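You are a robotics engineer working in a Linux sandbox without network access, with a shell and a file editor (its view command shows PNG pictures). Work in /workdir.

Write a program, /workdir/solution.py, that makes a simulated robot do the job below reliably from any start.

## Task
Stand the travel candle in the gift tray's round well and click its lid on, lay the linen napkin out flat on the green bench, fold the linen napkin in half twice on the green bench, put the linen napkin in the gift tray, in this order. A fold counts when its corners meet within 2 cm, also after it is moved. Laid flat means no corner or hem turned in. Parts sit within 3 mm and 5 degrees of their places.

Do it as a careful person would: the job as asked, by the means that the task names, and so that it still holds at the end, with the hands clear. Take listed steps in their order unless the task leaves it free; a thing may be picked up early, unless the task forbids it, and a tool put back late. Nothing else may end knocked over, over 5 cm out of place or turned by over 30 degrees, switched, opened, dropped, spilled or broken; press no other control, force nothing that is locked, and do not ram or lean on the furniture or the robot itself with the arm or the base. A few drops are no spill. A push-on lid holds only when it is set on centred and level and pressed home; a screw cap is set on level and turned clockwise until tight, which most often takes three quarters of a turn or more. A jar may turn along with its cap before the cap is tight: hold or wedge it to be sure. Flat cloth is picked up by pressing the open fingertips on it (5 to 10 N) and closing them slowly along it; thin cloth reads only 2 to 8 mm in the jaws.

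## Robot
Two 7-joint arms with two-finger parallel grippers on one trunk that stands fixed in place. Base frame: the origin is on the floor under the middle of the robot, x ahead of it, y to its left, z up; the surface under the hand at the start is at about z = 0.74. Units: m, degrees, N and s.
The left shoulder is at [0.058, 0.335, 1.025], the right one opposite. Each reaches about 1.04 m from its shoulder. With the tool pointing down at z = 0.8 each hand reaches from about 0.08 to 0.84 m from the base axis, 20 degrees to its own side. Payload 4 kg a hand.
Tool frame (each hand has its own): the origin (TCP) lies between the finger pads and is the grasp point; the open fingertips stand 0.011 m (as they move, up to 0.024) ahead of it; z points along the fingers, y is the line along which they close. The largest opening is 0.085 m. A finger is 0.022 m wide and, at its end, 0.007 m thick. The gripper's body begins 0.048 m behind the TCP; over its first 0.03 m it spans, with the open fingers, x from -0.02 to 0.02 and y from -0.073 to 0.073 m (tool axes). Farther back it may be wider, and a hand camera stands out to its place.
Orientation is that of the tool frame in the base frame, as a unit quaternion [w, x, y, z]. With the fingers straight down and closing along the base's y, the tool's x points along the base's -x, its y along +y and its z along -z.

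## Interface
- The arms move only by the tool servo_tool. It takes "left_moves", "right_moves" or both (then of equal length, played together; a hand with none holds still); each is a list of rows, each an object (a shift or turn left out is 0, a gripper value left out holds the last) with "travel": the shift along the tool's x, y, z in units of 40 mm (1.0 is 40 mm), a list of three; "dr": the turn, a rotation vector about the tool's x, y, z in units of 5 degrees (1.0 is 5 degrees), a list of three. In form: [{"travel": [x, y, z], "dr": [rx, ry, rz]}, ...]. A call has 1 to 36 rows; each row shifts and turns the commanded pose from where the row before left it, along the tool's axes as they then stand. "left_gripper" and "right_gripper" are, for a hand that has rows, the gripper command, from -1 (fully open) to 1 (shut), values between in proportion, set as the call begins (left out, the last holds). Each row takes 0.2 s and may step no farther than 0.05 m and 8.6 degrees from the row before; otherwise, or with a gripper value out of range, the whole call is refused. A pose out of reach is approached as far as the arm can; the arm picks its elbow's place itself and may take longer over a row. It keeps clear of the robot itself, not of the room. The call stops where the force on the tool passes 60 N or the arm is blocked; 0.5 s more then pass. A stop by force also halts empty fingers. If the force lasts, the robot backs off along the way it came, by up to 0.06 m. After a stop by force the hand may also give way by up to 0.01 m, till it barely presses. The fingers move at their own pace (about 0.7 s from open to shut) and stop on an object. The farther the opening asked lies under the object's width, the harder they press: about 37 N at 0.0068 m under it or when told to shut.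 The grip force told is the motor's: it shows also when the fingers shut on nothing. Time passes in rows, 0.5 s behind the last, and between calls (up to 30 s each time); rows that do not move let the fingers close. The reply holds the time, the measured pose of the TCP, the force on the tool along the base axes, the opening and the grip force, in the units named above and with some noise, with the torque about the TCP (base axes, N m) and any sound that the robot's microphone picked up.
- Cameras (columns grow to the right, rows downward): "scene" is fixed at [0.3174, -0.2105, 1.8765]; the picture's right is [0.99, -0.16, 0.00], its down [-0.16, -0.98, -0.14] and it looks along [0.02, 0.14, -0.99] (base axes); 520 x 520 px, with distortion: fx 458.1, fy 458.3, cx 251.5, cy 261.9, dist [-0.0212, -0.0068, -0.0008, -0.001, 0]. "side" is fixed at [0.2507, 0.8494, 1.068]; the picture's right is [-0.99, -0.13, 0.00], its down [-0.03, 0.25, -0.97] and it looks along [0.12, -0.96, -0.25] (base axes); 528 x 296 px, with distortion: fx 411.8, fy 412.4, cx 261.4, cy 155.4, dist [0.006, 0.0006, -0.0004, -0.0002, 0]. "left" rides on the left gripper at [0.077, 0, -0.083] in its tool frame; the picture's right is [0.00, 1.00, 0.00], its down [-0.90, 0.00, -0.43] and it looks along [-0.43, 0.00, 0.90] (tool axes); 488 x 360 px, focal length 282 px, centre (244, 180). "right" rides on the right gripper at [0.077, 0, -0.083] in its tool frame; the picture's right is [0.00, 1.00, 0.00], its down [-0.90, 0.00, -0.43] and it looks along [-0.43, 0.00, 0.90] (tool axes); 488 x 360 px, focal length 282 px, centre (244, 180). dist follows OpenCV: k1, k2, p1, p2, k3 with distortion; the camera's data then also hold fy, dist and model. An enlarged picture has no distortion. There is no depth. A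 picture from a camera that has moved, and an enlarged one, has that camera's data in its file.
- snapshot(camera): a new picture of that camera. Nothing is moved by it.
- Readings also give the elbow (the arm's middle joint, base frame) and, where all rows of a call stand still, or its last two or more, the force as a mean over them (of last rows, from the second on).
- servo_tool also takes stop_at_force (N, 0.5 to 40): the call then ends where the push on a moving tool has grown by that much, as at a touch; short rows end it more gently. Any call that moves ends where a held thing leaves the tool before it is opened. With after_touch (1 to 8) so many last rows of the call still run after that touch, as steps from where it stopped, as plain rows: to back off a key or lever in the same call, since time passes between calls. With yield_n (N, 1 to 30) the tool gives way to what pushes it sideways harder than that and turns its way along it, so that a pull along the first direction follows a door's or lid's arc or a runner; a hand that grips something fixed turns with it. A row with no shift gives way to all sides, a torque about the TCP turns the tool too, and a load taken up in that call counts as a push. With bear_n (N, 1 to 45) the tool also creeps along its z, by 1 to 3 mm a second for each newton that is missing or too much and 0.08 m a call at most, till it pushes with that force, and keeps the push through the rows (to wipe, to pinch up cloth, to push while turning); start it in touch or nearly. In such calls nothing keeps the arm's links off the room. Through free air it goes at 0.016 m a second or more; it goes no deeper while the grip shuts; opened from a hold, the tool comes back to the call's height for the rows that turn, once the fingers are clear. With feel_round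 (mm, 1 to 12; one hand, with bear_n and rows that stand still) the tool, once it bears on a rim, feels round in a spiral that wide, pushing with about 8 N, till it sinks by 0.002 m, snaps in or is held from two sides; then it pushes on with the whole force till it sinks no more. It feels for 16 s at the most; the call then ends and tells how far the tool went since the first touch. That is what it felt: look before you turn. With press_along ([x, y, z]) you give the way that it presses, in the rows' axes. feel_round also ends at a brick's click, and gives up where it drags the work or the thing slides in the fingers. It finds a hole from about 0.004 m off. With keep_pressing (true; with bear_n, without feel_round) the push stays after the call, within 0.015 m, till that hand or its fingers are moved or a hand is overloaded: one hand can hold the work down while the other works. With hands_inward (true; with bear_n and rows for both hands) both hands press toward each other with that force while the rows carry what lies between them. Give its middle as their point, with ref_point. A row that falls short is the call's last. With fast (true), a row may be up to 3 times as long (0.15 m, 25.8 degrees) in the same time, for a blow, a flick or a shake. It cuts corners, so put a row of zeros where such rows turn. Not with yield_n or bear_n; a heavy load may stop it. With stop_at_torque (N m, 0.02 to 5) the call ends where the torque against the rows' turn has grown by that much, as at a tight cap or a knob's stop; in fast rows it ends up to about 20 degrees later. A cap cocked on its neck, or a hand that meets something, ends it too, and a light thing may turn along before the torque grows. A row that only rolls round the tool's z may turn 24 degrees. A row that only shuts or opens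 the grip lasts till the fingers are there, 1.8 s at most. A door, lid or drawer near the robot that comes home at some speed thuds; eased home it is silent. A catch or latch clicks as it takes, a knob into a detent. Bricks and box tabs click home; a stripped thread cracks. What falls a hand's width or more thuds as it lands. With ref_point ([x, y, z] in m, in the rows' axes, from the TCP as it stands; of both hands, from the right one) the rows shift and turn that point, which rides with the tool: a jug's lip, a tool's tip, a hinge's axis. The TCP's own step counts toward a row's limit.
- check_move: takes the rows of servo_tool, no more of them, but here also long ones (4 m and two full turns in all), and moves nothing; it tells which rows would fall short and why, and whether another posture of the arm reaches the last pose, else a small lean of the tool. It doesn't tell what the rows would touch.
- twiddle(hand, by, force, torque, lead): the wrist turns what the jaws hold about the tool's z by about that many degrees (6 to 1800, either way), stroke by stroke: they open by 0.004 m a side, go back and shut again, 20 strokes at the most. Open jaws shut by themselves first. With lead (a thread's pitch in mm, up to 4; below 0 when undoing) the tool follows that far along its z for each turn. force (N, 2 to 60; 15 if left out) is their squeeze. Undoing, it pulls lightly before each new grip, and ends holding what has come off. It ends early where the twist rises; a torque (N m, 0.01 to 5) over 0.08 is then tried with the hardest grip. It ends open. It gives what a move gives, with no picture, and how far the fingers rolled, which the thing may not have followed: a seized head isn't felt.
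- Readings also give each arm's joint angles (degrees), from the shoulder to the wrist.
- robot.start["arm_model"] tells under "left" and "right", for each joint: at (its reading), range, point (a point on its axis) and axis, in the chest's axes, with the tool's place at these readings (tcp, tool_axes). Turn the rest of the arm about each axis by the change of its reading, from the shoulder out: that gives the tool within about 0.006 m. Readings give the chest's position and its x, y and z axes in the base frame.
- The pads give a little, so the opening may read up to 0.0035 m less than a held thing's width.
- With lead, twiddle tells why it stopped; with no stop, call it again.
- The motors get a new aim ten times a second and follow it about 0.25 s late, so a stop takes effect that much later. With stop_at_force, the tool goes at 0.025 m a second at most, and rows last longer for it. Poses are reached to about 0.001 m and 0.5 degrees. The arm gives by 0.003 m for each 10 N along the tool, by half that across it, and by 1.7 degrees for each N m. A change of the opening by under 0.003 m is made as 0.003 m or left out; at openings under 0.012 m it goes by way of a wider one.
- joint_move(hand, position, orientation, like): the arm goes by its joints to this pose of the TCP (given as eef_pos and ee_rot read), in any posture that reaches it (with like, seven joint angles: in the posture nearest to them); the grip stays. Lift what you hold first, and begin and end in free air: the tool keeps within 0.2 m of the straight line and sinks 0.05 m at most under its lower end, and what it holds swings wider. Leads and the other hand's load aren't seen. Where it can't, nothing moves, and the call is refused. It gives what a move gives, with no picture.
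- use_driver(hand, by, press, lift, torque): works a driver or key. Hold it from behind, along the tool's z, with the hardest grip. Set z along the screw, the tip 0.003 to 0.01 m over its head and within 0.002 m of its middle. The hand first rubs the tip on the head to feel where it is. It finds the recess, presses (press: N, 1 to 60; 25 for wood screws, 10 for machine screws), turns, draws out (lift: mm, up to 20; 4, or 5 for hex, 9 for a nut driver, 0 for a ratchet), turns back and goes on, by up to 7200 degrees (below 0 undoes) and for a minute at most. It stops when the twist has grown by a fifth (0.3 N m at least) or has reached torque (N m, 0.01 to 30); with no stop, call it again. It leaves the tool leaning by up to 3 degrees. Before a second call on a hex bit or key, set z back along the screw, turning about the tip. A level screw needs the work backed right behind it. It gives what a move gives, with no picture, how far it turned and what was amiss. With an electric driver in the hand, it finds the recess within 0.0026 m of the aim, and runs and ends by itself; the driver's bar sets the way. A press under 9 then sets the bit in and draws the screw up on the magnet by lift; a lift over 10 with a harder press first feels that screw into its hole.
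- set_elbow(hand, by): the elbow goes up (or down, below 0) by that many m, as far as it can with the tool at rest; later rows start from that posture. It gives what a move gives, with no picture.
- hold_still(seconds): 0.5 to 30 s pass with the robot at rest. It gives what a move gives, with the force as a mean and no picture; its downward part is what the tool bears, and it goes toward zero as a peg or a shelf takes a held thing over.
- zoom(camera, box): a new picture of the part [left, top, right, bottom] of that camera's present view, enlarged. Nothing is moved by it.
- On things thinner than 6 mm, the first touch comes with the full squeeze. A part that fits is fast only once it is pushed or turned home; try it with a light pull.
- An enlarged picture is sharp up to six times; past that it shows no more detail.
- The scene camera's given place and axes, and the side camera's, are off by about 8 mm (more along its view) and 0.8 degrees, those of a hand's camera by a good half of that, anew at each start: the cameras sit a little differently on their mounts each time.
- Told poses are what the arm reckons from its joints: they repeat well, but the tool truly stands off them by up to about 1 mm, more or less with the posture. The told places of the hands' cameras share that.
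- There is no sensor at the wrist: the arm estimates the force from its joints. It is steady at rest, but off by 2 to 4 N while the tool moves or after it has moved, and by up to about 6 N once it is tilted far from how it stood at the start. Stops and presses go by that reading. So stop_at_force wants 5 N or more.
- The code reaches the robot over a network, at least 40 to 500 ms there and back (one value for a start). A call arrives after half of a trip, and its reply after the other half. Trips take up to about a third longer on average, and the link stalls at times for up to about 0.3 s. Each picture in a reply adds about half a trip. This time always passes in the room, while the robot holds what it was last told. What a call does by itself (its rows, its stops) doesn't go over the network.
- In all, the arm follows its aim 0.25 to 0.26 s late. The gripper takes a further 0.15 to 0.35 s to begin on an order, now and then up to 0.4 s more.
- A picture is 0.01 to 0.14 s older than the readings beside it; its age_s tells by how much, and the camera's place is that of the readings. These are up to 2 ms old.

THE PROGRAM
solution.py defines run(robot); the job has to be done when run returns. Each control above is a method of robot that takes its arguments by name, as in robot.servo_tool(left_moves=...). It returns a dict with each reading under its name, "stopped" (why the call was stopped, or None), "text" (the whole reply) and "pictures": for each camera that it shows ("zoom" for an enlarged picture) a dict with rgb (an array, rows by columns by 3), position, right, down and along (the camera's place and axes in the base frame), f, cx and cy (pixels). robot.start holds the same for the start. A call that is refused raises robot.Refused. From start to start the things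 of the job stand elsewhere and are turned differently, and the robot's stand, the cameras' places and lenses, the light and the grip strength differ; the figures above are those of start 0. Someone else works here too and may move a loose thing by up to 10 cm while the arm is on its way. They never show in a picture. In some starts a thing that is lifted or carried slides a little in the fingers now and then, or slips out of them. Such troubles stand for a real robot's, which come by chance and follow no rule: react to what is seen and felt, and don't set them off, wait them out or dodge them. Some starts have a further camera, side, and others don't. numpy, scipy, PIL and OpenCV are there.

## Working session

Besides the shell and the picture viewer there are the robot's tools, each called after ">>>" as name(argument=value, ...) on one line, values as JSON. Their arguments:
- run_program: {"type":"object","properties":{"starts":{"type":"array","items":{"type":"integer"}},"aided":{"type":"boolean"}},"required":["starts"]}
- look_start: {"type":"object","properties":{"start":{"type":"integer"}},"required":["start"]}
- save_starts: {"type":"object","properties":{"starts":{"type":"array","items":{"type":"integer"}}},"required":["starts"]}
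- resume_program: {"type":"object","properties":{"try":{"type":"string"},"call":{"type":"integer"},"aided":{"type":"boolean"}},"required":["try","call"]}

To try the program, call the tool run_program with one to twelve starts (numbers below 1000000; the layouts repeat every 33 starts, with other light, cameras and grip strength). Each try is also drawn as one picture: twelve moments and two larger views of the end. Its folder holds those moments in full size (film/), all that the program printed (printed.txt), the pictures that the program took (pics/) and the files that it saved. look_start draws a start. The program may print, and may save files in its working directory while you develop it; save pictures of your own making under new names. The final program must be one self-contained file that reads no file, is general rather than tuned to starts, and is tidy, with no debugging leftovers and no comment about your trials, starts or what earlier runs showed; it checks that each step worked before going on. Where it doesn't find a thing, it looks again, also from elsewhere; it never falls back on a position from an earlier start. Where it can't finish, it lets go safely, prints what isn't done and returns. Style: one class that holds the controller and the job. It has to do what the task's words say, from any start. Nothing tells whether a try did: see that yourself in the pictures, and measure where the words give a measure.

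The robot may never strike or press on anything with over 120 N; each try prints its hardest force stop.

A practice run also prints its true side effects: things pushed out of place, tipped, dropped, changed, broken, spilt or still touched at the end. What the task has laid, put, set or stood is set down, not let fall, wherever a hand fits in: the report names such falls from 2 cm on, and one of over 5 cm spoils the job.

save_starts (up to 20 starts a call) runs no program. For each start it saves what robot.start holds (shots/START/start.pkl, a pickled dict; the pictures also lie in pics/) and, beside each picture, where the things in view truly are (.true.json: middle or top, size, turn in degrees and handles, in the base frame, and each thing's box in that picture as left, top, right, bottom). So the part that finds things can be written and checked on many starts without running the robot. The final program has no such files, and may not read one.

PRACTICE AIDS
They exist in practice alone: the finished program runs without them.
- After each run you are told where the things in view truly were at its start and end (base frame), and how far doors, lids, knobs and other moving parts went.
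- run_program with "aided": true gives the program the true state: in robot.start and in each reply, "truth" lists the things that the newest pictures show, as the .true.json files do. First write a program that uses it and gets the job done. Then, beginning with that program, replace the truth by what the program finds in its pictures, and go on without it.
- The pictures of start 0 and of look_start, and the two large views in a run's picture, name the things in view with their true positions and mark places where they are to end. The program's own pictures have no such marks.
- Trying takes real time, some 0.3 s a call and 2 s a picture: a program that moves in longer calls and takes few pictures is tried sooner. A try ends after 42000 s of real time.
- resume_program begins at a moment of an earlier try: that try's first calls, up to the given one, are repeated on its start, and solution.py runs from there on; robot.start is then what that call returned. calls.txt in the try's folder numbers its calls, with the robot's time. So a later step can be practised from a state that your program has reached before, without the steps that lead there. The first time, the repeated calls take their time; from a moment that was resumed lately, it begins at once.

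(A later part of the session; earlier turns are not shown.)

```bash
cd /workdir; for f in runs/025_*; do awk -v f=${f##*start} '/^#/{n=$1} /^    FOLD2/{on=1; printf "%s %s ",f,n} on&&/^    W /{printf "%s | ",$0} on&&/servo_tool .*left_moves.: 4, .right_moves.: 4/{s=$0; gsub(/.*t=[0-9.]*/,"",s); printf "%s",s} on&&/STATE/{on=0; print ""}' $f/log.txt | sed 's/\[0[^]]*\] F/F/g; s/  */ /g'; done | cut -c1-200
```

```text
958 #349 W 1.9/16 | W 1.9/25 | | l F[-6.4, 1.4, 0.7] w0.0019 g15.7 | r F[6.8, -1.4, -0.9] w0.0019 g25.1 | l F[-0.9, -0.7, -2.2] w0.0019 g15.9 | r F[1.4, 0.7, -0.6] w0.0019 g24.9
958 #667 W 1.9/25 | W 2.4/18 | | l F[-2.7, 0.8, -0.4] w0.0016 g24.9 | r F[4.1, -1.7, 0.0] w0.0019 g17.4 | l F[-0.3, 1.7, -1.1] w0.0016 g24.7 | r F[1.8, -0.7, 0.8] w0.0019 g17.8
960 #192 W 3.2/21 | W 12.8/13 | | l F[-14.8, 0.4, 2.9] w0.0032 g21.1 | r F[15.3, 1.4, -3.0] w0.0109 g19.2 | l F[0.2, 0.3, 0.8] w0.0032 g20.9 | r F[0.9, 0.2, -0.1] w0.0019 g20.6
960 #568 W 3.2/21 | W 3.2/21 | | l F[-9.1, 0.5, 1.6] w0.0032 g20.5 | r F[9.3, 1.2, -3.9] w0.0032 g20.8 W lifted 3.2 3.2 | | l F[-1.3, -1.1, -1.1] w0.0032 g21.0 | r F[0.6, 2.0, -0.2] w0.0032 g21.1
962 #191 W 2.0/38 | W 3.6/14 | | l F[-6.9, -1.2, 1.3] w0.002 g37.9 | r F[3.9, 0.3, -2.5] w0.0036 g13.8 W lifted 2.0 3.6 | | l F[-1.2, -1.1, 0.6] w0.002 g37.7 | r F[-1.6, 0.6, -0.4] w0.0036 g14.3
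962 #343 W 2.8/35 | W 6.4/32 | | l F[-8.5, 0.0, 2.4] w0.0028 g34.5 | r F[6.6, -0.6, -3.2] w0.0036 g20.7 W lifted 2.8 3.6 | | l F[-2.5, -0.6, 0.4] w0.0024 g34.9 | r F[-1.8, 2.4, -2.2] w0.0032 g37.6
962 #759 W 2.4/38 | W 3.2/38 | | l F[-14.5, -1.0, 4.4] w0.0024 g38.4 | r F[14.0, -0.2, -6.8] w0.0032 g38.2 W lifted 2.4 3.2 | | l F[-1.3, -1.4, 1.3] w0.0024 g38.3 | r F[-1.1, -0.7, -1.2] w0.0032 g37.6
964 #559 W 1.5/31 | W 1.9/39 | | l F[-4.6, 0.7, -0.5] w0.0015 g30.9 | r F[4.6, 0.7, -1.5] w0.0019 g39.1 | l F[-0.9, -1.4, 1.8] w0.0015 g30.2 | r F[2.0, 1.8, 1.1] w0.0019 g38.7
964 #779 W 2.5/42 | W 3.1/41 | | l F[-13.5, -0.4, 4.3] w0.0025 g41.9 | r F[11.3, 1.6, -2.7] w0.0031 g41.9 W lifted 2.5 3.1 | | l F[-2.1, -1.2, 0.5] w0.0025 g41.7 | r F[0.4, 2.0, 2.0] w0.0028 g41.0
965 #240 W 3.2/16 | W 3.2/19 | | l F[-12.4, 0.8, 1.3] w0.0032 g15.6 | r F[11.3, 0.5, -2.0] w0.0032 g19.0 W lifted 3.2 3.2 | | l F[-0.8, -2.7, 1.1] w0.0032 g16.3 | r F[-0.7, 3.2, -0.2] w0.0032 g19.7
965 #448 W 3.2/13 | W 3.2/19 | | l F[-14.7, 0.6, 4.2] w0.0035 g13.4 | r F[15.0, 0.4, -3.2] w0.0032 g19.6 W lifted 3.5 3.2 | | l F[-0.2, -3.2, 1.9] w0.0035 g13.8 | r F[0.0, 4.6, -0.4] w0.0032 g19.4
965 #711 W 3.2/20 | W 3.2/20 | | l F[-13.8, 0.2, 2.3] w0.0032 g20.1 | r F[12.9, 2.0, -2.8] w0.0032 g19.9 W lifted 3.2 3.2 | | l F[0.9, -1.7, 0.7] w0.0032 g19.5 | r F[0.5, 5.1, 0.7] w0.0032 g20.0
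967 #253 W 2.8/27 | W 3.1/23 | | l F[-10.9, 1.5, 1.1] w0.0028 g27.7 | r F[8.1, 0.3, -2.9] w0.0031 g23.1 W lifted 2.8 3.1 | | l F[-0.4, 0.1, 0.6] w0.0028 g27.4 | r F[-1.7, 1.9, 0.0] w0.0031 g23.0
967 #481 W 2.8/28 | W 9.5/23 | | l F[-10.6, 1.4, 3.4] w0.0028 g28.2 | r F[11.5, -0.2, -4.0] w0.0036 g27.8 W lifted 2.8 3.6 | | l F[-0.3, -0.5, 0.5] w0.0028 g28.1 | r F[-2.1, 2.6, -0.2] w0.0036 g28.1
969 #234 W 2.8/30 | W 3.2/30 | | l F[-11.6, -0.8, 3.7] w0.0028 g29.9 | r F[13.4, -1.8, -3.7] w0.0032 g30.0 W lifted 2.8 3.2 | | l F[1.5, -1.7, 0.6] w0.0028 g29.8 | r F[-1.0, -0.7, 1.4] w0.0032 g29.5
969 #434 W 3.2/25 | W 3.2/30 | | l F[-5.4, -0.1, 2.5] w0.0032 g24.9 | r F[4.3, -0.9, -2.3] w0.0032 g29.7 W lifted 3.2 3.2 | | l F[0.5, -2.4, 2.5] w0.0032 g24.0 | r F[-1.2, 0.7, -0.3] w0.0028 g29.6
969 #662 W 2.8/24 | W 3.2/30 | | l F[-7.6, 1.6, 2.5] w0.0028 g24.2 | r F[8.4, -0.5, -2.4] w0.0032 g29.5 W lifted 2.8 3.2 | | l F[0.0, -1.6, 0.0] w0.0028 g24.5 | r F[-2.7, -0.3, 0.7] w0.0032 g29.5
970 #178 W 6.4/9 | W 13.4/19 | | l F[-2.3, 0.9, 0.8] w0.0019 g25.7 | r F[0.2, 0.5, -1.3] w0.0134 g19.4
973 #218 W 1.9/41 | W 1.9/22 | | l F[-6.6, -0.3, -1.1] w0.0015 g40.5 | r F[4.5, -1.6, -0.8] w0.0019 g22.5
973 #722 W 3.3/19 | W 3.0/32 | | l F[-18.0, 1.5, 3.7] w0.0033 g17.9 | r F[13.4, 1.2, -5.3] w0.003 g32.3 W lifted 3.3 3.0 | | l F[-2.4, -0.1, -0.5] w0.0033 g18.3 | r F[-0.5, 4.2, 1.4] w0.0033 g33.2
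983 #192 W 3.2/16 | W 2.9/34 | | l F[-10.7, 0.5, 3.4] w0.0023 g14.4 | r F[7.2, 1.4, -0.9] w0.0029 g35.0 W lifted 2.3 2.9 | | l F[-2.2, 0.0, 1.3] w0.0023 g13.8 | r F[0.2, 0.5, -0.1] w0.0029 g34.3
983 #703 W 5.2/8 | W 2.9/45 | | l F[-5.2, 1.3, 1.5] w0.0023 g44.5 | r F[2.5, -0.1, -2.2] w0.0029 g44.2 W lifted 2.3 2.9 | | l F[-1.7, 1.1, 0.2] w0.002 g44.5 | r F[-3.1, -0.6, 1.4] w0.0029 g44.4
985 #269 W 2.7/22 | W 2.7/22 | | l F[-7.7, -0.4, 2.3] w0.0021 g22.2 | r F[10.0, -0.8, -2.3] w0.0027 g21.7 W lifted 2.1 2.7 | | l F[1.1, 1.0, 1.8] w0.0021 g21.5 | r F[-0.5, -1.4, 1.0] w0.0027 g21.9
985 #600 W 3.2/15 | W 3.2/20 | | l F[-9.6, 0.6, 2.6] w0.0036 g14.6 | r F[9.8, -1.0, -4.7] w0.0032 g20.4 W lifted 3.6 3.2 | | l F[0.2, 0.1, 0.5] w0.0032 g14.6 | r F[-0.5, -0.8, 2.0] w0.0032 g20.6
988 #336 W 3.6/11 | W 2.9/37 | | l F[-12.3, 0.3, 2.8] w0.0032 g8.5 | r F[12.4, -0.9, -4.3] w0.0029 g36.6 W lifted 3.2 2.9 | | l F[-1.6, 0.1, -2.0] w0.0032 g8.5 | r F[0.1, -0.2, 1.1] w0.0029 g37.1
988 #548 W 2.5/41 | W 2.9/41 | | l F[-12.4, 1.1, 3.1] w0.0025 g41.6 | r F[13.1, -0.9, -6.2] w0.0029 g41.6 W lifted 2.5 2.9 | | l F[0.3, -0.3, -0.8] w0.0025 g41.8 | r F[-0.4, 0.7, -2.6] w0.0029 g41.7
```

```bash
cd /workdir; p(){ awk -v pat="$2" '/^    def /{on=($0~pat)} on' $1; }; echo "#### 013"; p old/e_job_013.py 'fold_way|fold_again|def scoop'; echo "#### 014"; p old/e_job_014.py 'fold_over|fold_again'; echo "#### 018"; p old/e_job_018.py 'fold_again'; echo "#### 021"; p old/e_job_021.py 'fold_again'; echo "#### 022"; p old/e_job_022.py 'take_layers|fold_again'
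```

```text
#### 013
    def fold_way(self):
        """The way of the second fold: the one with room for the run-up to the place beside the compartment."""
        return toward(0 if self.compartment()[0] > 0.55 else 180)

    def fold_again(self, outline):
        """Pinches both layers at the middles of the hems and of the crease, and folds."""
        box = frame(outline)
        k = int(length(box[0] - box[1]) < length(box[1] - box[2]))
        ends = sorted([box[[k, k + 1]].mean(0), box[[k + 2, (k + 3) % 4]].mean(0)], key=lambda p: -p[1])
        across = heading(ends[0] - ends[1])
        ends, out = [outline[np.linalg.norm(outline - end, axis=1).argmin()] for end in ends], toward(across)
        hands = list(HANDS)
        for hem_in, crease_in, crease_lean, force in self.tries:
            grips = {'left': pinching('left', ends[0] - hem_in * out, across + 180, PINCH, -12 * out),
                     'right': pinching('right', ends[1] + crease_in * out, across - 360, PINCH, crease_lean * out)}
            note('TRY', hands, hem_in, crease_in, crease_lean, force)
            if not self.pinch({hand: grips[hand] for hand in hands}, force=force):
                break
            hands = [hand for hand in HANDS if self.width(hand) < 0.003]
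            if not hands:
                way = self.fold_way()
                self.lay_down([self.compartment()[0], self.workplace()[1]] + 0.062 * way, way, 90, 0.007)
                return
            for hand in hands:
                self.look(hand)
            self.stroke(dict.fromkeys(hands, (0, 0)), width=PINCH)
            self.move({hand: shifted(self.at(hand), z=0.04) for hand in hands})
        self.release(HANDS)

    def scoop(self, edge, out, yaw):
        """One finger holds the folded napkin down while the other pushes its edge up against it."""
        opening = self.bite + 0.009
        p = pinching('right', edge + (opening / 2 - self.bite) * out, yaw, opening, -3.5 * out)
        self.go({'right': shifted(p, z=0.04)}, opening)
        self.move({'right': shifted(p, z=0.012)}, 0.02)
        self.move({'right': shifted(p, z=0.002)}, 0.005)
        self.hold(['right'], 7, bear_n=8)
        start = self.at('right')
        for width in [*np.arange(opening - 0.008, 0.014, -0.007), 0]:
            xy = start[:2] - (opening - max(width, 0.008)) / 2 * out
            self.move({'right': shifted(self.at('right'), xy - self.at('right')[:2])}, rows=2, bear_n=8, width=width)
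        self.hold(['right'])
        self.look('right')
        note('W scoop', self.width('right'))
        return self.width('right') > 0.0025

#### 014
    def fold_over(self, outline, places, way, layers):
        """Scoops up the hem that faces away from the way, at each hand's place along it, and lays it on the far hem."""
        box, hands = frame(outline), list(places)
        a, b = min(zip(box, np.roll(box, -1, 0)), key=lambda side: (side[0] + side[1]) @ way)
        out = turned(unit(b - a), -90)
        line = [(a + b) / 2 + place * unit(a - b) for place in places.values()]
        span = np.ptp(box @ out)
        edges, ends = ([outline[np.linalg.norm(outline - p + far * out, axis=1).argmin()] for p in line] for far in (0, span))
        if not self.scoop(dict(zip(hands, edges)), out, layers):
            self.release(hands, 0.02)
            return
        now, end = self.stance(hands), np.mean(ends, 0) + (self.bite - 0.001) * out
        path = [(*(now[:2] + t * (end - now[:2])), z, *now[3:])
                for t, z in ((0.08, 0.04), (0.35, 0.1), (0.6, 0.1), (0.92, 0.035), (1, 0.008))]
        self.sweep(hands, path[:3], 0.025)
        self.look(hands[0])
        self.sweep(hands, path[3:], 0.02)
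        self.unscoop(hands, -out)
        self.napkin = box.mean(0) - span / 4 * out

    def fold_again(self, outline):
        self.park('right')
        self.fold_over(outline, {'left': 0.015}, toward(-90), 2)

#### 018
    def fold_again(self, outline):
        """Pinches both layers at the middles of the crease and of the hems, and folds."""
        box = frame(outline)
        crease, hem = (outline[np.linalg.norm(outline - box[k].mean(0), axis=1).argmin()] for k in ([2, 3], [0, 1]))
        out = turned(unit(box[0] + box[3] - box[1] - box[2]), -90)
        crease, hem = (box.mean(0) + (end - box.mean(0)) @ out * out for end in (crease, hem))
        crease = hem + out * min(length(crease - hem), 0.169)
        (crease_in, crease_lean), (hem_in, hem_lean), force = self.double
        grips = {'left': pinching('left', crease - crease_in * out, heading(out) + 180, PINCH, -crease_lean * out),
                 'right': pinching('right', hem + hem_in * out, heading(out) - 180, PINCH, hem_lean * out)}
        if self.pinch(grips, force=force):
            self.lay_over_edge(0.007, self.front + 0.206)

#### 021
    def fold_again(self, outline, force):
        """Takes the middles of the crease and of the hems; there the hand stands upright, to get both layers alike."""
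        box = frame(outline)
        crease, hem = (outline[np.linalg.norm(outline - box[k].mean(0), axis=1).argmin()] for k in ([2, 3], [0, 1]))
        out = turned(unit(box[0] + box[3] - box[1] - box[2]), -90)
        crease, hem = (box.mean(0) + (end - box.mean(0)) @ out * out for end in (crease, hem))
        crease = hem + out * min(length(crease - hem), NAPKIN_SIDE / 2 + 0.002)
        self.fold(kept_apart(lambda splay: {
            'left': pinching('left', crease - 0.013 * out, heading(out) + 180, PINCH, -splay * out),
            'right': pinching('right', hem + 0.0135 * out, heading(out) - 180, PINCH, 3 * out)}, 18),
            self.front + 0.05, force)

#### 022
    def take_layers(self, crease, hem, rise=0.05, opening=PINCH, force=8, inset=0.012):
        """Pinches the crease and lifts it, which raises a ridge in both layers, and pinches that at the hems.

        Tells whether the hand there has both layers.
        """
        out, span = unit(crease - hem), length(crease - hem) - 0.013
        slack = span - math.sqrt(span ** 2 - rise * (rise + PINCH))
        grips = kept_apart(lambda splay: {
            'left': pinching('left', crease - 0.013 * out, heading(out) + 180, PINCH, -splay * out),
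            'right': pinching('right', hem + inset * out, heading(out) - 180, opening, splay * out)},
            np.interp(self.front, [0.4, 0.46], [12, 17]))
        self.try_go({hand: shifted(p, z=0.04) for hand, p in grips.items()}, PINCH)
        if not self.pinch({'left': grips['left']}):
            return False
        self.move({'left': shifted(grips['left'], -slack * out, rise), 'right': shifted(grips['right'], z=0.03)}, 0.015)
        if not self.pinch({'right': grips['right']}, opening, force):
            return False
        self.move({'left': shifted(grips['left'], z=0.05), 'right': shifted(self.at('right'), z=0.05)}, 0.015)
        return self.width('right') > 0.0025

    def fold_again(self, outline):
        crease, hem = self.middle_line(outline)
        if self.take_layers(crease, hem):
            self.fold(self.front + 0.05)
        else:
            self.smooth((crease + hem) / 2, turned(unit(crease - hem), 90))
```

```bash
cd /workdir; cat src/x_cloth9.py | head -130; cat src/x_cloth11.py | head -90
```

```text
PATIENCE, LOOSE = 1150, 400
# name: ridge lift, force, opening, steps, hem_in, hem_lean
VARIANTS = [('P16', 0, 16, .046, 1, .006, 12), ('D35', .035, 4, .046, 1, .010, 15), ('W80', 0, 8, .080, 4, .006, 12),
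            ('FLAT', 0, 8, .046, 1, .016, 0), ('D60', .06, 0, .046, 1, .016, 20), ('P30', 0, 30, .046, 1, .006, 12),
            ('SOFT', 0, 4.5, .046, 5, .006, 12), ('W66', 0, 18, .066, 2, .006, 12)]


def corners(job):
    t = job.robot.thing('linen napkin')
    return np.array(t['own_corners']) if t else np.zeros((4, 3))


def side_look(job, xy):
    p = job.robot.start['pictures'].get('side')
    if p:
        d = (np.array([*xy, 0.78]) - p['position']) @ np.array([p['right'], p['down'], p['along']]).T
        u, v = d[:2] / d[2] * p['f'] + [p['cx'], p['cy']]
        with contextlib.suppress(job.robot.Refused):
            job.robot.zoom(camera='side', box=[int(max(u - 80, 0)), int(max(v - 45, 0)), int(min(u + 80, 528)), int(min(v + 45, 296))])


def close_on(job, grips, opening, force, steps):
    if force:
        job.move({h: shifted(p, z=0.006) for h, p in grips.items()}, 0.02)
        job.move(grips, 0.006)
        job.hold(grips, 6 + int(force / 8), bear_n=force)
        for w in np.linspace(opening, 0, steps + 1)[1:]:
            job.hold(grips, 2, bear_n=force, width=w if w > 0.013 else 0)
            if w <= 0.013:
                break
    else:
        job.move({h: shifted(p, z=0.006) for h, p in grips.items()}, 0.01)
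        job.hold(grips, 2, width=0)
    job.hold(grips)


def trial(job, outline, variant):
    name, ridge, force, opening, steps, hem_in, hem_lean = variant
    box = frame(outline)
    crease, hem = (outline[np.linalg.norm(outline - box[k].mean(0), axis=1).argmin()] for k in ([2, 3], [0, 1]))
    out = turned(unit(box[0] + box[3] - box[1] - box[2]), -90)
    crease, hem = (box.mean(0) + (end - box.mean(0)) @ out * out for end in (crease, hem))
    crease = hem + out * min(length(crease - hem), 0.169)
    grips = {'left': pinching('left', crease - 0.013 * out, heading(out) + 180, opening, -(9 if hem_lean else 16) * out),
             'right': pinching('right', hem + hem_in * out, heading(out) - 180, opening, hem_lean * out)}
    before = corners(job)
    job.go({h: shifted(p, z=0.05) for h, p in grips.items()}, opening)
    if ridge:
        close_on(job, {'left': grips['left']}, opening, 8, 1)
        back = 0.155 - math.sqrt(0.155 ** 2 - (ridge + 0.02) ** 2)
        job.move({'left': shifted(job.at('left'), -back * out, ridge)}, 0.012)
        note('RIDGE')
        job.look('right')
        side_look(job, box.mean(0))
        close_on(job, {'right': grips['right']}, opening, force, 1)
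    else:
        close_on(job, grips, opening, force, steps)
    job.look('right')
    closed = corners(job)
    widths = [(round(job.width(h) * 1e3, 1), round(job.now[h + '_grasp_force'])) for h in HANDS]
    lift = 0.073 - opening / 2
    job.move({h: shifted(p, -SIDE[h] * 0.002 * out, lift + (0.01 if ridge and h == 'right' else 0)) for h, p in grips.items()}, 0.015)
    job.look('right')
    side_look(job, box.mean(0))
    up = corners(job)
    across = turned(out, 90)
    sign = np.sign((before[:, :2] - box.mean(0)) @ across)
    order = np.argsort(-sign, kind='stable')
    note('TRY', name, widths, *[np.round((-(c - before)[:, :2] @ across * sign * 1e3)[order]).astype(int) for c in (closed, up)],
         'x', np.round(((up - before)[:, :2] @ out * 1e3)[order]).astype(int), order)
    job.move({h: shifted(p, z=0.02) for h, p in grips.items()}, 0.02)
    job.release(HANDS, opening)


def rehang(job, outline):
    opening, grips, outs = BITE + 0.009, {}, {}
    for h in HANDS:
        k = (outline @ [1.3, SIDE[h]]).argmax() - SIDE[h] * 24
        a, b = np.take(outline, [k - 12, k + 12], 0, mode='wrap')
        outs[h] = toward(np.clip(heading(turned(b - a, -90)), -35, 35))
        yaw = SIDE[h] * 270 + heading(outs[h])
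        yaw = SIDE[h] * min(SIDE[h] * yaw, 292)
        outs[h] = toward(yaw - SIDE[h] * 270)
        grips[h] = pinching(h, outline[k % len(outline)] + (opening / 2 - BITE) * outs[h], yaw, opening, -3.5 * outs[h] + 6 * toward(yaw))
    if gap(*[arm_balls(h, grips[h]) for h in HANDS]) < 0 or not job.try_go({h: shifted(p, z=0.05) for h, p in grips.items()}, opening):
        note('MISS rehang')
        return
    job.move({h: shifted(p, z=0.012) for h, p in grips.items()}, 0.02)
    job.move({h: shifted(p, z=0.002) for h, p in grips.items()}, 0.005)
    job.hold(HANDS, 7, bear_n=8)
    start = {h: job.at(h) for h in HANDS}
    for width in [*np.arange(opening - 0.008, 0.014, -0.007), 0]:
        job.move({h: shifted(job.at(h), start[h][:2] - (opening - max(width, 0.008)) / 2 * outs[h] - job.at(h)[:2]) for h in HANDS},
                 rows=2, bear_n=8, width=width)
    job.hold(HANDS)
    note('W scoop', *(job.width(h) for h in HANDS))
    if not all(job.has_cloth(h) for h in HANDS):
        job.release(HANDS, 0.03)
        return
    now, y, end = job.stance(HANDS), max(job.workplace()[1], 0.02), max(job.front + 0.206, 0.54) - 0.01
    job.move({h: pose(job.at(h), BENCH + 0.12, SIDE[h] * 270, job.at(h)[4:]) for h in HANDS}, 0.025)
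    ok = job.sweep(HANDS, [(now[0] - 0.08, y, 0.2, 90, max(now[4], 0.115))], 0.025)
    ok = ok and job.sweep(HANDS, [(*job.stance(HANDS)[:4], 0.15)], 0.003, stop_at_force=5)
    half = job.stance(HANDS)[4] - 0.003
    path = [(x, y, z, 90, half) for x, z in job.over_edge(0.155, end) + [(end, 0.005)]]
    if ok and job.sweep(HANDS, path[:1], 0.03) and job.sweep(HANDS, path[1:], 0.022):
        job.hold(HANDS, 4, bear_n=5)
        for width in (0.016, 0.03):
            job.move({h: shifted(job.at(h), ((width - job.width(h)) / 2, 0)) for h in HANDS}, rows=2, bear_n=5, width=width)
        job.move({h: lifted(h, job.at(h)) for h in HANDS})
        job.napkin = np.array([end - 0.07, y])
    else:
        job.lay_anew(HANDS, 0)


def run(robot):
    job = GiftPacker(robot)
    count = int(robot.start['left_eef_pos'][0] * 1e4)
    job.calibrate()
    note('mount', job.mount, 'front', job.front)
    job.locate_tray()
    job.stand_candle()
    job.close_candle()
    robot.parts = False
    note('VARIANT', count % 8, job.front, 'tray', job.tray, job.tray_axis)
    job.napkin, hangs = job.workplace() + [0.1, 0.3], 9
    while job.now['time_s'] < PATIENCE:
        napkin = job.see_napkin()


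PATIENCE = 1250
# opening, force, lowest finger corner inside the hem, lean of the hem hand
VARIANTS = [(0.046, 20, 0.006, 12), (0.085, 8, 0.006, 12), (0.046, 35, 0.006, 12), (0.046, 8, 0.006, 12), (0.085, 20, 0.006, 12),
            (0.046, 20, 0.004, 3), (0.058, 20, 0.006, 12), (0.046, 20, 0.006, 22)]


class Trials(GiftPacker):
    count, spent = 0, False

    def corners(self):
        t = self.robot.thing('linen napkin')
        return np.array(t['own_corners']), t['top_z']

    def layout(self):
        c, top = self.corners()
        pairs = c[np.argsort(c[:, 1])].reshape(2, 2, 3)
        ends = pairs.mean(1)[:, :2]
        gaps, span = [length(p[0] - p[1]) for p in pairs], length(ends[1] - ends[0])
        note('LAYOUT', np.round(np.array(gaps) * 1e3).astype(int), 'span %.0f top %.0f' % (span * 1e3, top * 1e3 - 740))
        return ends.mean(0), turned(unit(ends[1] - ends[0]), -90), span, max(gaps), top

    def stretch(self, hem, out, span, poses):
        side = turned(out, 90)
        at = {h: touching(h, hem + 0.07 * out + SIDE[h] * (span / 2 - 0.04) * side, self.at(h)[3], 0.004) for h in HANDS}
        self.move({h: [shifted(self.at(h), z=max(0, 0.8 - self.at(h)[2])), shifted(p, z=0.04)] for h, p in at.items()}, width=0.04)
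        self.move(at, 0.012)
        self.hold(HANDS, 4, bear_n=15)
        self.move({h: shifted(self.at(h), SIDE[h] * (0.016 + (0.334 - span) / 2) * side) for h in HANDS}, 0.008, bear_n=15)
        self.move({h: shifted(self.at(h), z=0.1) for h in HANDS})
        self.look('right')

    def fold_again(self, outline):
        rng = np.random.default_rng(int(self.now['time_s'] * 10))
        if not self.count:
            self.count = 1 + int(rng.integers(8))
        grips, own = None, True
        while self.now['time_s'] < PATIENCE - 60:
            hem, out, span, apart, top = self.layout()
            for _ in range(2):
                if (apart > 0.016 or span < 0.322) and span > 0.22:
                    self.stretch(hem, out, span, grips)
                    hem, out, span, apart, top = self.layout()
            if apart > 0.016 or span < 0.322 or top > 0.775 or abs(heading(out)) > 35:
                note('SPOILT')
                self.move({h: lifted(h, self.at(h)) for h in HANDS})
                self.napkin = hem + 0.08 * out
                self.laid, self.weights = 0, (2, 5)
                self.fold_once(self.spread_napkin(self.see_napkin())['outline'])
                outline, own = self.see_napkin()['outline'], True
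                continue
            opening, force, inset, lean = VARIANTS[self.count % 8]
            aside = rng.uniform(-0.002, 0.002)
            spot, own = hem + aside * turned(out, 90), False
            self.count += 1
            grips = kept_apart(lambda splay: {
                'left': pinching('left', spot + 0.155 * out, heading(out) + 180, opening, (lean + 3 - 2 * splay) * out if lean < 5 else (3 - splay) * out),
                'right': pinching('right', spot + (inset + 0.011 * (lean < 5) * 0.4 + 0.002) * out, heading(out) - 180, opening, (lean if lean < 5 else max(lean, splay)) * out)}, 12)
            note('TRY', opening, force, inset, lean, aside)
            self.move({h: [shifted(self.at(h), z=max(0, 0.82 - self.at(h)[2])), shifted(p, z=0.04)] for h, p in grips.items()}, width=opening) \
                if all(abs(self.at(h)[3] - p[3]) < 30 for h, p in grips.items()) else 0
            if self.pinch(grips, opening, force):
                self.look('right')
                note('PINCHED')
                down = {h: self.at(h) for h in HANDS}
                now = self.stance(HANDS)
                self.move({h: shifted(p, z=0.045) for h, p in down.items()}, 0.02)
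                self.look('right')
                note('LIFTED', *('%.1f/%.0f' % (self.width(h) * 1e3, self.now[h + '_grasp_force']) for h in HANDS))
                if self.count % 3 == 0:
                    self.look('left')
                self.move({h: shifted(p, z=0.014) for h, p in down.items()}, 0.02)
                self.hold(HANDS, width=0.04)
                self.move({h: shifted(p, z=0.07) for h, p in down.items()})
            self.look('right')
            hem, out, span, apart, top = self.layout()
            if span > 0.15:
                self.stretch(hem, out, span, grips)
        self.move({h: lifted(h, self.at(h)) for h in HANDS})
        if not own:
            self.napkin = hem + 0.08 * out
            outline = self.see_napkin()['outline']
        note('TRY final')
        super().fold_again(outline)


def run(robot):
    job = Trials(robot)
    job.repeat = False
```

```bash
cd /workdir; p(){ awk -v pat="$2" '/^    def /{on=($0~pat)} on' $1; }; p old/e_job_014.py 'def scoop|unscoop|fold_once|fold_by'; for f in runs/014_*; do echo "== $f"; grep -v '^#' $f/log.txt | awk '/FLAT/{on=1} on' | grep -v "SEE\|CHOICE\|half" | cut -c1-110 | head -14; done
```

```text
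    def fold_by_middle(self, outline):
        """Pinches the ends of the middle line, lifts it till both halves hang free, and lays it down toward the
        robot. The hems touch down at a shallow slope, so that they trail and don't turn under."""
        box = frame(outline)
        ends = [box[[0, 3]].mean(0), box[[1, 2]].mean(0)]
        across = heading(ends[0] - ends[1])
        if not self.pinch({hand: pinching(hand, end - SIDE[hand] * 0.012 * toward(across), self.yaw_for(hand, across), PINCH)
                           for hand, end in zip(HANDS, ends)}):
            return
        now, drop = self.stance(HANDS), NAPKIN_SIDE / 2 - 0.021
        x, y, half = max(self.front + 0.055, 0.42), max(self.workplace()[1], 0.02), now[4] - 0.002
        path = [(x + back, y, z, 90, half) for back, z in (
            (0.33, drop + 0.03), (0.31, drop + 0.01), (0.16, drop - 0.016), (0.025, 0.018), (0, 0.004))]
        done = self.sweep(HANDS, [(*now[:2], drop + 0.03, now[3], half), path[0]], 0.025)
        if done:
            self.hold(HANDS, 2)
            done = self.sweep(HANDS, path[1:], 0.025)
        if not done:
            self.lay_anew(HANDS, 0)
            return
        self.release(HANDS)
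        self.napkin = np.array([x + 0.06, y])

    def scoop(self, edges, out, layers):
        """In each hand one finger holds the cloth down while the other pushes its edge up against it."""
        opening, hands = self.bite + 0.009, list(edges)
        grips = {hand: pinching(hand, edge + (opening / 2 - self.bite) * out, self.yaw_for(hand, heading(out) + 90), opening,
                                -self.tilt * layers * out) for hand, edge in edges.items()}
        self.go({hand: shifted(p, z=0.04) for hand, p in grips.items()}, opening)
        self.move({hand: shifted(p, z=0.012) for hand, p in grips.items()}, 0.02)
        self.move({hand: shifted(p, z=0.001) for hand, p in grips.items()}, 0.005)
        self.hold(hands, 7, bear_n=8)
        self.look(hands[0])
        for width in [*np.arange(opening - 0.008, 0.014, -0.007), 0]:
            shift = (max(width, 0.008) - opening) / 2 * out
            self.move({hand: shifted(self.at(hand), p[:2] + shift - self.at(hand)[:2]) for hand, p in grips.items()},
                      rows=2, bear_n=8, width=width)
        self.hold(hands)
        for hand in hands:
            self.look(hand)
        note('W scoop', *(self.width(hand) for hand in hands))
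        return all(self.has_cloth(hand) for hand in hands)

    def unscoop(self, hands, out):
        """Sets the scooped edge down and lets it go; the inner finger then combs it flat."""
        self.hold(hands, 5, bear_n=5)
        self.look(hands[0])
        self.move({hand: shifted(self.at(hand), (0.018 - self.width(hand)) / 2 * out) for hand in hands}, rows=2, bear_n=5, width=0.018)
        self.look(hands[0])
        self.move({hand: [shifted(self.at(hand), s * out, z) for s, z in ((0, 0.005), (0.012, 0.005))] for hand in hands}, 0.004)
        self.move({hand: lifted(hand, self.at(hand)) for hand in hands})

    def fold_once(self, outline):
        if self.classic:
            self.fold_over(outline, {'left': 0.125, 'right': -0.125}, toward(0), 1)
        else:
            self.fold_by_middle(outline)

== runs/014_start10
== runs/014_start11
    FLAT 
    W scoop 0.0023 0.0032
    STATE [170, 352] h22 a0.055 0.5 top31 [28, 30]
    LOOSE 0
    FOLDS 1
    W scoop 0.0017
    STATE [184, 276] h92 a0.037 0.34 top37 [22, 42, 31]
    FOLDS 0
    W 0.0035
    STATE [142, 329] h55 a0.033 0.31 top47 [141, 64, 63]
    LAY 0
    W 0.0032 0.0
    EMPTY
    STATE [140, 316] h56 a0.033 0.31 top41 [140, 59, 68]
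== runs/014_start12
    FLAT 
    W 0.0019 0.0019
    STATE [171, 339] h7 a0.056 0.52 top10 [3, 6]
    LOOSE 1
    FOLDS 1
    W scoop 0.0025
    STATE [172, 177] h20 a0.027 0.26 top46 [39, 41, 49, 5, 31, 29]
    LOOSE 0
    FOLDS 2
    W scoop 0.0065
    TRAY [175, 262] h62 a0.035 0.4 top49 [33, 17] False [0.16, 0.1151]
    W 0.0028
    STATE [145, 304] h67 a0.033 0.32 top46 [69, 49]
    FOLDS 0
== runs/014_start13
== runs/014_start14
    FLAT 
    W scoop 0.0 0.0041
    STATE [329, 335] h10 a0.106 0.95 top10 []
    FOLDS 0
== runs/014_start15
    FLAT 
    W scoop 0.0017 0.0019
    STATE [173, 339] h13 a0.055 0.5 top17 [4, 23]
    LOOSE 1
    FOLDS 1
    W scoop 0.0031
    STATE [176, 277] h83 a0.034 0.32 top41 [56, 35, 23]
    FOLDS 0
    W 0.0053
    STATE [189, 348] h44 a0.053 0.49 top34 [55, 120]
    LAY 0
    W 0.0019 0.0024
    STATE [311, 311] h140 a0.062 0.57 top34 []
    LAY 0
== runs/014_start16
    FLAT 
    W scoop 0.002 0.0024
    STATE [161, 341] h12 a0.052 0.48 top24 [40, 59]
    LOOSE 1
    FOLDS 1
    W scoop 0.0015
    STATE [197, 241] h74 a0.032 0.3 top35 [21, 40, 27]
    FOLDS 0
== runs/014_start17
    FLAT 
    W scoop 0.0015 0.0012
    STATE [174, 339] h14 a0.054 0.5 top17 [23, 92]
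    LOOSE 1
    FOLDS 1
    W scoop 0.0015
    STATE [194, 261] h81 a0.037 0.35 top36 [60, 51, 89]
    FOLDS 0
    W 0.0015
    STATE [188, 429] h141 a0.046 0.45 top34 [82]
    LAY 0
    W 0.0021 0.0021
    STATE [280, 285] h78 a0.059 0.53 top32 [123, 84]
    LAY 0
== runs/014_start18
    FLAT 
    W 0.0026 0.0023
    STATE [173, 341] h8 a0.056 0.51 top13 [4, 2]
    LOOSE 1
    FOLDS 1
    W scoop 0.0023
    STATE [174, 178] h22 a0.028 0.25 top34 [34, 34, 26, 2, 27, 26]
    LOOSE 0
    FOLDS 2
    W scoop 0.0059
    STATE [175, 178] h22 a0.027 0.26 top34 [29, 31, 21, 2, 26, 26]
    LOOSE 0
    FOLDS 2
    W scoop 0.005
== runs/014_start19
    FLAT 
    W 0.0024 0.0024
    STATE [172, 341] h7 a0.057 0.53 top15 [18, 9]
    LOOSE 1
    FOLDS 1
    W scoop 0.0075
    STATE [195, 240] h78 a0.033 0.31 top29 [28, 22, 42]
    FOLDS 0
== runs/014_start20
    FLAT 
    W scoop 0.0037 0.0044
    STATE [264, 337] h97 a0.063 0.57 top31 []
    FOLDS 0
== runs/014_start21
    FLAT 
    W 0.0024 0.0024
    STATE [175, 336] h10 a0.055 0.5 top16 [4, 2]
    LOOSE 1
    FOLDS 1
    W scoop 0.0024
    STATE [185, 283] h93 a0.038 0.36 top28 [4, 20, 24]
    FOLDS 0
    W 0.0045
    STATE [191, 299] h88 a0.042 0.4 top49 [147, 14]
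    LAY 0
    W 0.0021 0.0021
    STATE [239, 320] h58 a0.067 0.61 top33 []
    LAY 0
```

```bash
cd /workdir; cat > an32.py <<'E'
import re,glob,ast,sys,numpy as np
for f in sorted(glob.glob(f'runs/{sys.argv[1]}*/log.txt')):
    print('\n==',f[5:17],end=' '); act=''
    for l in open(f):
        m=re.search(r'nap (\[\[.*\]\]) open ([\d.]+) top ([\d.]+)',l)
        if m: c=np.array(ast.literal_eval(m[1]))
        if l.startswith('#'): n=int(l.split()[0][1:])
        w=l.split()
        if l.startswith('    CHOICE'): act+='c'+w[3][1:].split(',')[0]
        if l.startswith('    half'): act+='/%d'%(float(w[1])*1e3)
        if l.startswith('    LOST'): act+='L'
        if l.startswith('    EMPTY'): act+='E'
        if l.startswith('    DRAW'): act+='D'+w[1]
        if l.startswith('    IRON'): act+='I'
        if l.startswith('    FIX'): act+='U'
        if l.startswith('    FLAT'): print('FLAT\n   ',end=' ')
        if l.startswith('    STATE'):
            o=float(w[5]); print(f"{act}>{o*100:.0f}"+(f"[{n}:{w[1][1:]}{w[2][:-1]}{w[3]}]" if o>.93 else ''),end=' '); act=''
E
python an32.py 025
```

```text
== 025_start958 >24 c0/153>45 c-1/124>66 c1/94>71 c1/144>67 c-1/136>80 c1/152>95[303:331,341h20] D0>99[315:339,340h11] I>99[331:339,340h10] FLAT
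    >50 /59>32 c0/128>78 D0>81 D2>80 D1>80 D3>80 c-1/83>63 c1L/0>34 c0/101>54 c1/130>76 c-1/134>79 c1/149>95[589:331,339h23] D0>98[601:337,339h14] I>98[612:337,339h13] c1/156>95[637:329,337h24] D0>100[649:338,339h10] FLAT
    >50 /65>35 c0/85>47 c-1/89>56 c1/104>85 c1/142>93 c-1/157>89 c1/135>87 
== 025_start960 >21 c0/111>55 c1/117>79 c1/156>98[151:336,337h15] D0>100[163:338,339h12] I>100[174:337,339h12] FLAT
    >50 /54>30 c0/86>25 c0/106>23 c0L/0>38 c0/96>54 c-1L/0>42 c0/84>39 c0/156>36 c0L/0>38 c0/91>34 c0/121>25 c0/77>28 c0/149>76 c-1/154>91 c1/154>100[538:337,338h10] D0>100[550:339,339h8] FLAT
    >51 >29 U/0>23 c0L/0>46 
== 025_start962 >23 c0/102>48 c-1/164>94[140:332,339h25] D2>98[152:336,337h14] I>97[175:336,337h11] FLAT
    >50 >29 U/0>52 c-1/92>66 c1/149>93 c1/156>95[315:333,338h27] D0>100[327:339,340h8] FLAT
    >51 >27 >26 U/0>34 c0L/0>42 c0L/0>37 c0/176>38 c0/131>41 c0/165>26 c0/164>24 c0/118>75 c-1/137>88 c1/164>90 c-1/154>97[674:334,343h20] D2>98[686:338,341h15] I>98[706:338,341h15] c1/159>100[731:339,340h13] D0>100[743:339,342h10] FLAT
    >51 >25 >26 
== 025_start964 >25 c0E>27 c0/70>35 c0/103>35 c0/157>64 c-1/91>73 c1/152>82 c-1/138>89 c1/134>90 c-1/157>98[318:335,342h22] D2>99[330:340,343h18] I>99[341:338,342h18] c1/155>96[366:328,338h11] D0>99[378:338,339h15] I>99[389:338,339h16] c1/157>93 c1/140>94[433:336,339h24] c-1/154>95[458:331,341h32] c1/154>88 c-1/152>91 c1/159>94[529:329,340h16] D0>100[541:340,341h9] FLAT
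    >51 /62>29 c0/73>48 c1/128>77 c1/144>91 c-1/155>93 D2>98[691:334,340h15] I>98[707:335,341h15] c1/157>93 D0>98[743:337,339h11] I>98[763:338,338h10] FLAT
    >50 >27 >27 >27 U/0>42 c0/82>45 c0/125>61 c-1/105>71 
== 025_start965 >19 c0/112>36 c0/98>59 c-1/101>73 c1/140>93 c1/156>98[212:335,338h9] D0>100[224:336,340h10] FLAT
    >51 >26 >26 U/0>48 c0/90>49 c-1/96>72 c1/165>99[418:337,339h12] D0>100[430:336,340h9] FLAT
    >51 >26 >26 U/0>53 c-1/134>85 c1E>90 c1/148>91 c-1/159>93 c1/155>98[672:338,341h29] D0>100[684:338,340h18] I>100[695:337,340h8] FLAT
    >52 >26 >27 
== 025_start967 >21 c0/137>62 c-1/152>81 c1/126>85 D0>86 D3>85 D1>85 D2>86 c1/158>100[235:338,340h8] FLAT
    >51 >26 >25 U/0>51 c1/135>94[382:336,337h33] D0>98[394:337,340h24] I>98[410:337,340h13] c1/168>100[432:337,342h16] D0>100[444:339,340h11] I>99[463:336,340h12] FLAT
    >51 >26 >26 U/0>34 c0E>34 c0/80>22 c0/148>28 c0E>29 c0/106>23 c0L/0>35 c0/128>58 c-1/120>76 c1/159>99[794:337,340h17] 
== 025_start969 >21 c0/133>55 c-1/124>73 c1/160>95[165:335,341h28] c1/150>96[188:336,338h15] D0>98[200:337,338h12] I>98[216:337,339h9] FLAT
    >50 >26 >27 U/0>53 c-1/122>81 c1/146>93 c1/156>98[406:335,339h10] D0>98[418:339,339h6] FLAT
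    >50 >26 U/0>37 c0/72>45 c0/129>65 c-1/156>90 c1/164>99[580:337,340h27] D0>100[592:339,340h21] I>100[607:338,341h13] c1/163>100[632:335,342h15] D0>100[644:340,340h10] FLAT
    >50 >25 >25 U/0>32 c0/90>59 c-1/143>86 
== 025_start970 >21 c0/141>45 c-1/98>73 c1/156>99[148:337,340h10] D0>99[160:339,340h6] FLAT
    >51 L/0>15 c0/0>26 c0/105>25 c0/72>41 c0/134>86 D0>88 D2>89 D1>89 D3>86 c-1/152>93 D2>99[376:337,340h18] I>99[396:337,340h16] c1/153>92 c1/151>97[444:337,340h22] D0>98[456:337,341h18] I>98[472:336,340h16] c1/163>92 c1/140>87 D0>90 D1>91 D3>90 D2>91 c1/167>78 c-1/153>90 D2>92 D0>93 D3>91 c1/159>89 c1/143>92 D0>95[705:322,339h14] D1>94[714:323,338h14] D3>91 c1/158>98[747:337,340h16] D0>100[759:339,340h18] I>100[770:338,341h13] c1/163>92 c1/141>93 c-1/153>93 D2>96[857:323,339h33] D0>98[869:337,340h44] D3>95[878:330,340h42] 
== 025_start973 >22 c0/116>53 c-1/104>73 c1/152>99[179:332,336h24] D0>99[191:336,337h11] I>99[202:337,337h7] FLAT
    >50 /58>27 c0/71>40 c0L/0>36 c0/74>42 c0/136>39 c0/122>42 c0/95>39 c0/140>34 c0/158>26 c0/107>23 c0/105>34 c0/68>39 c0/75>41 c0/99>62 c-1/150>95[539:332,336h17] D2>99[551:337,338h17] I>99[562:337,337h19] c1/133>92 D0>98[597:334,338h15] I>98[613:331,335h9] c1/155>97[638:333,337h17] D0>99[650:337,338h16] I>99[661:337,337h16] c1/151>96[683:335,336h18] D0>98[695:337,337h11] I>98[706:337,337h11] FLAT
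    >51 >25 >26 
== 025_start983 >23 c0/86>51 c-1/157>95[153:334,341h19] D2>98[165:337,343h12] I>98[176:337,343h11] FLAT
    >50 >25 >25 >25 U/0>32 c0/153>36 c0/157>40 c0/162>53 c-1/161>84 c1/163>91 D0>95[393:318,341h8] D2>94[405:318,342h8] c1E>90 D0>95[432:321,339h6] D2>95[444:322,341h8] c-1/155>90 D2>93 D0>93 c1/160>95[514:320,341h6] D0>98[526:322,340h6] D2>95[538:322,342h6] c1/148>93 D0>93 D1>93 D3>92 D2>95[601:324,340h11] c1/156>98[623:338,343h16] D0>100[635:341,341h16] I>100[651:339,342h16] c1/159>100[673:337,342h11] D0>100[685:340,342h9] FLAT
    >53 >25 >25 
== 025_start985 >23 c0E>26 c0/0>37 c0/125>42 c0/101>58 c-1/137>78 c1/147>98[239:334,337h13] D0>100[251:338,339h8] FLAT
    >50 >26 >27 U/0>28 c0/102>30 c0/135>41 c0/113>60 c-1/140>84 D2>99[472:336,337h20] I>99[483:337,339h20] c1/157>97[507:331,339h16] D0>99[519:339,340h16] I>99[535:338,339h15] c1/159>94[559:324,340h20] D0>100[571:337,338h12] I>100[582:337,339h12] FLAT
    >50 >26 >26 U/0>43 c0/68>35 c0/114>36 c0/118>34 c0/134>37 
== 025_start988 >26 c0/162>41 c0/141>66 c1/150>84 c-1/132>83 D2>85 D1>84 D3>84 D0>85 c1E>85 D2>86 D3>83 D1>85 D0>85 c1/159>80 c-1/159>98[308:330,341h16] D2>100[320:339,341h7] FLAT
    >51 >25 >25 U/0>34 c0/134>73 c-1/153>89 c1/160>98[507:336,337h14] D0>99[519:336,340h12] I>99[530:337,339h12] FLAT
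    >52 >26 >26 U/0>26 c0/99>28 c0/160>35 c0/92>37 c0/190>36 
```

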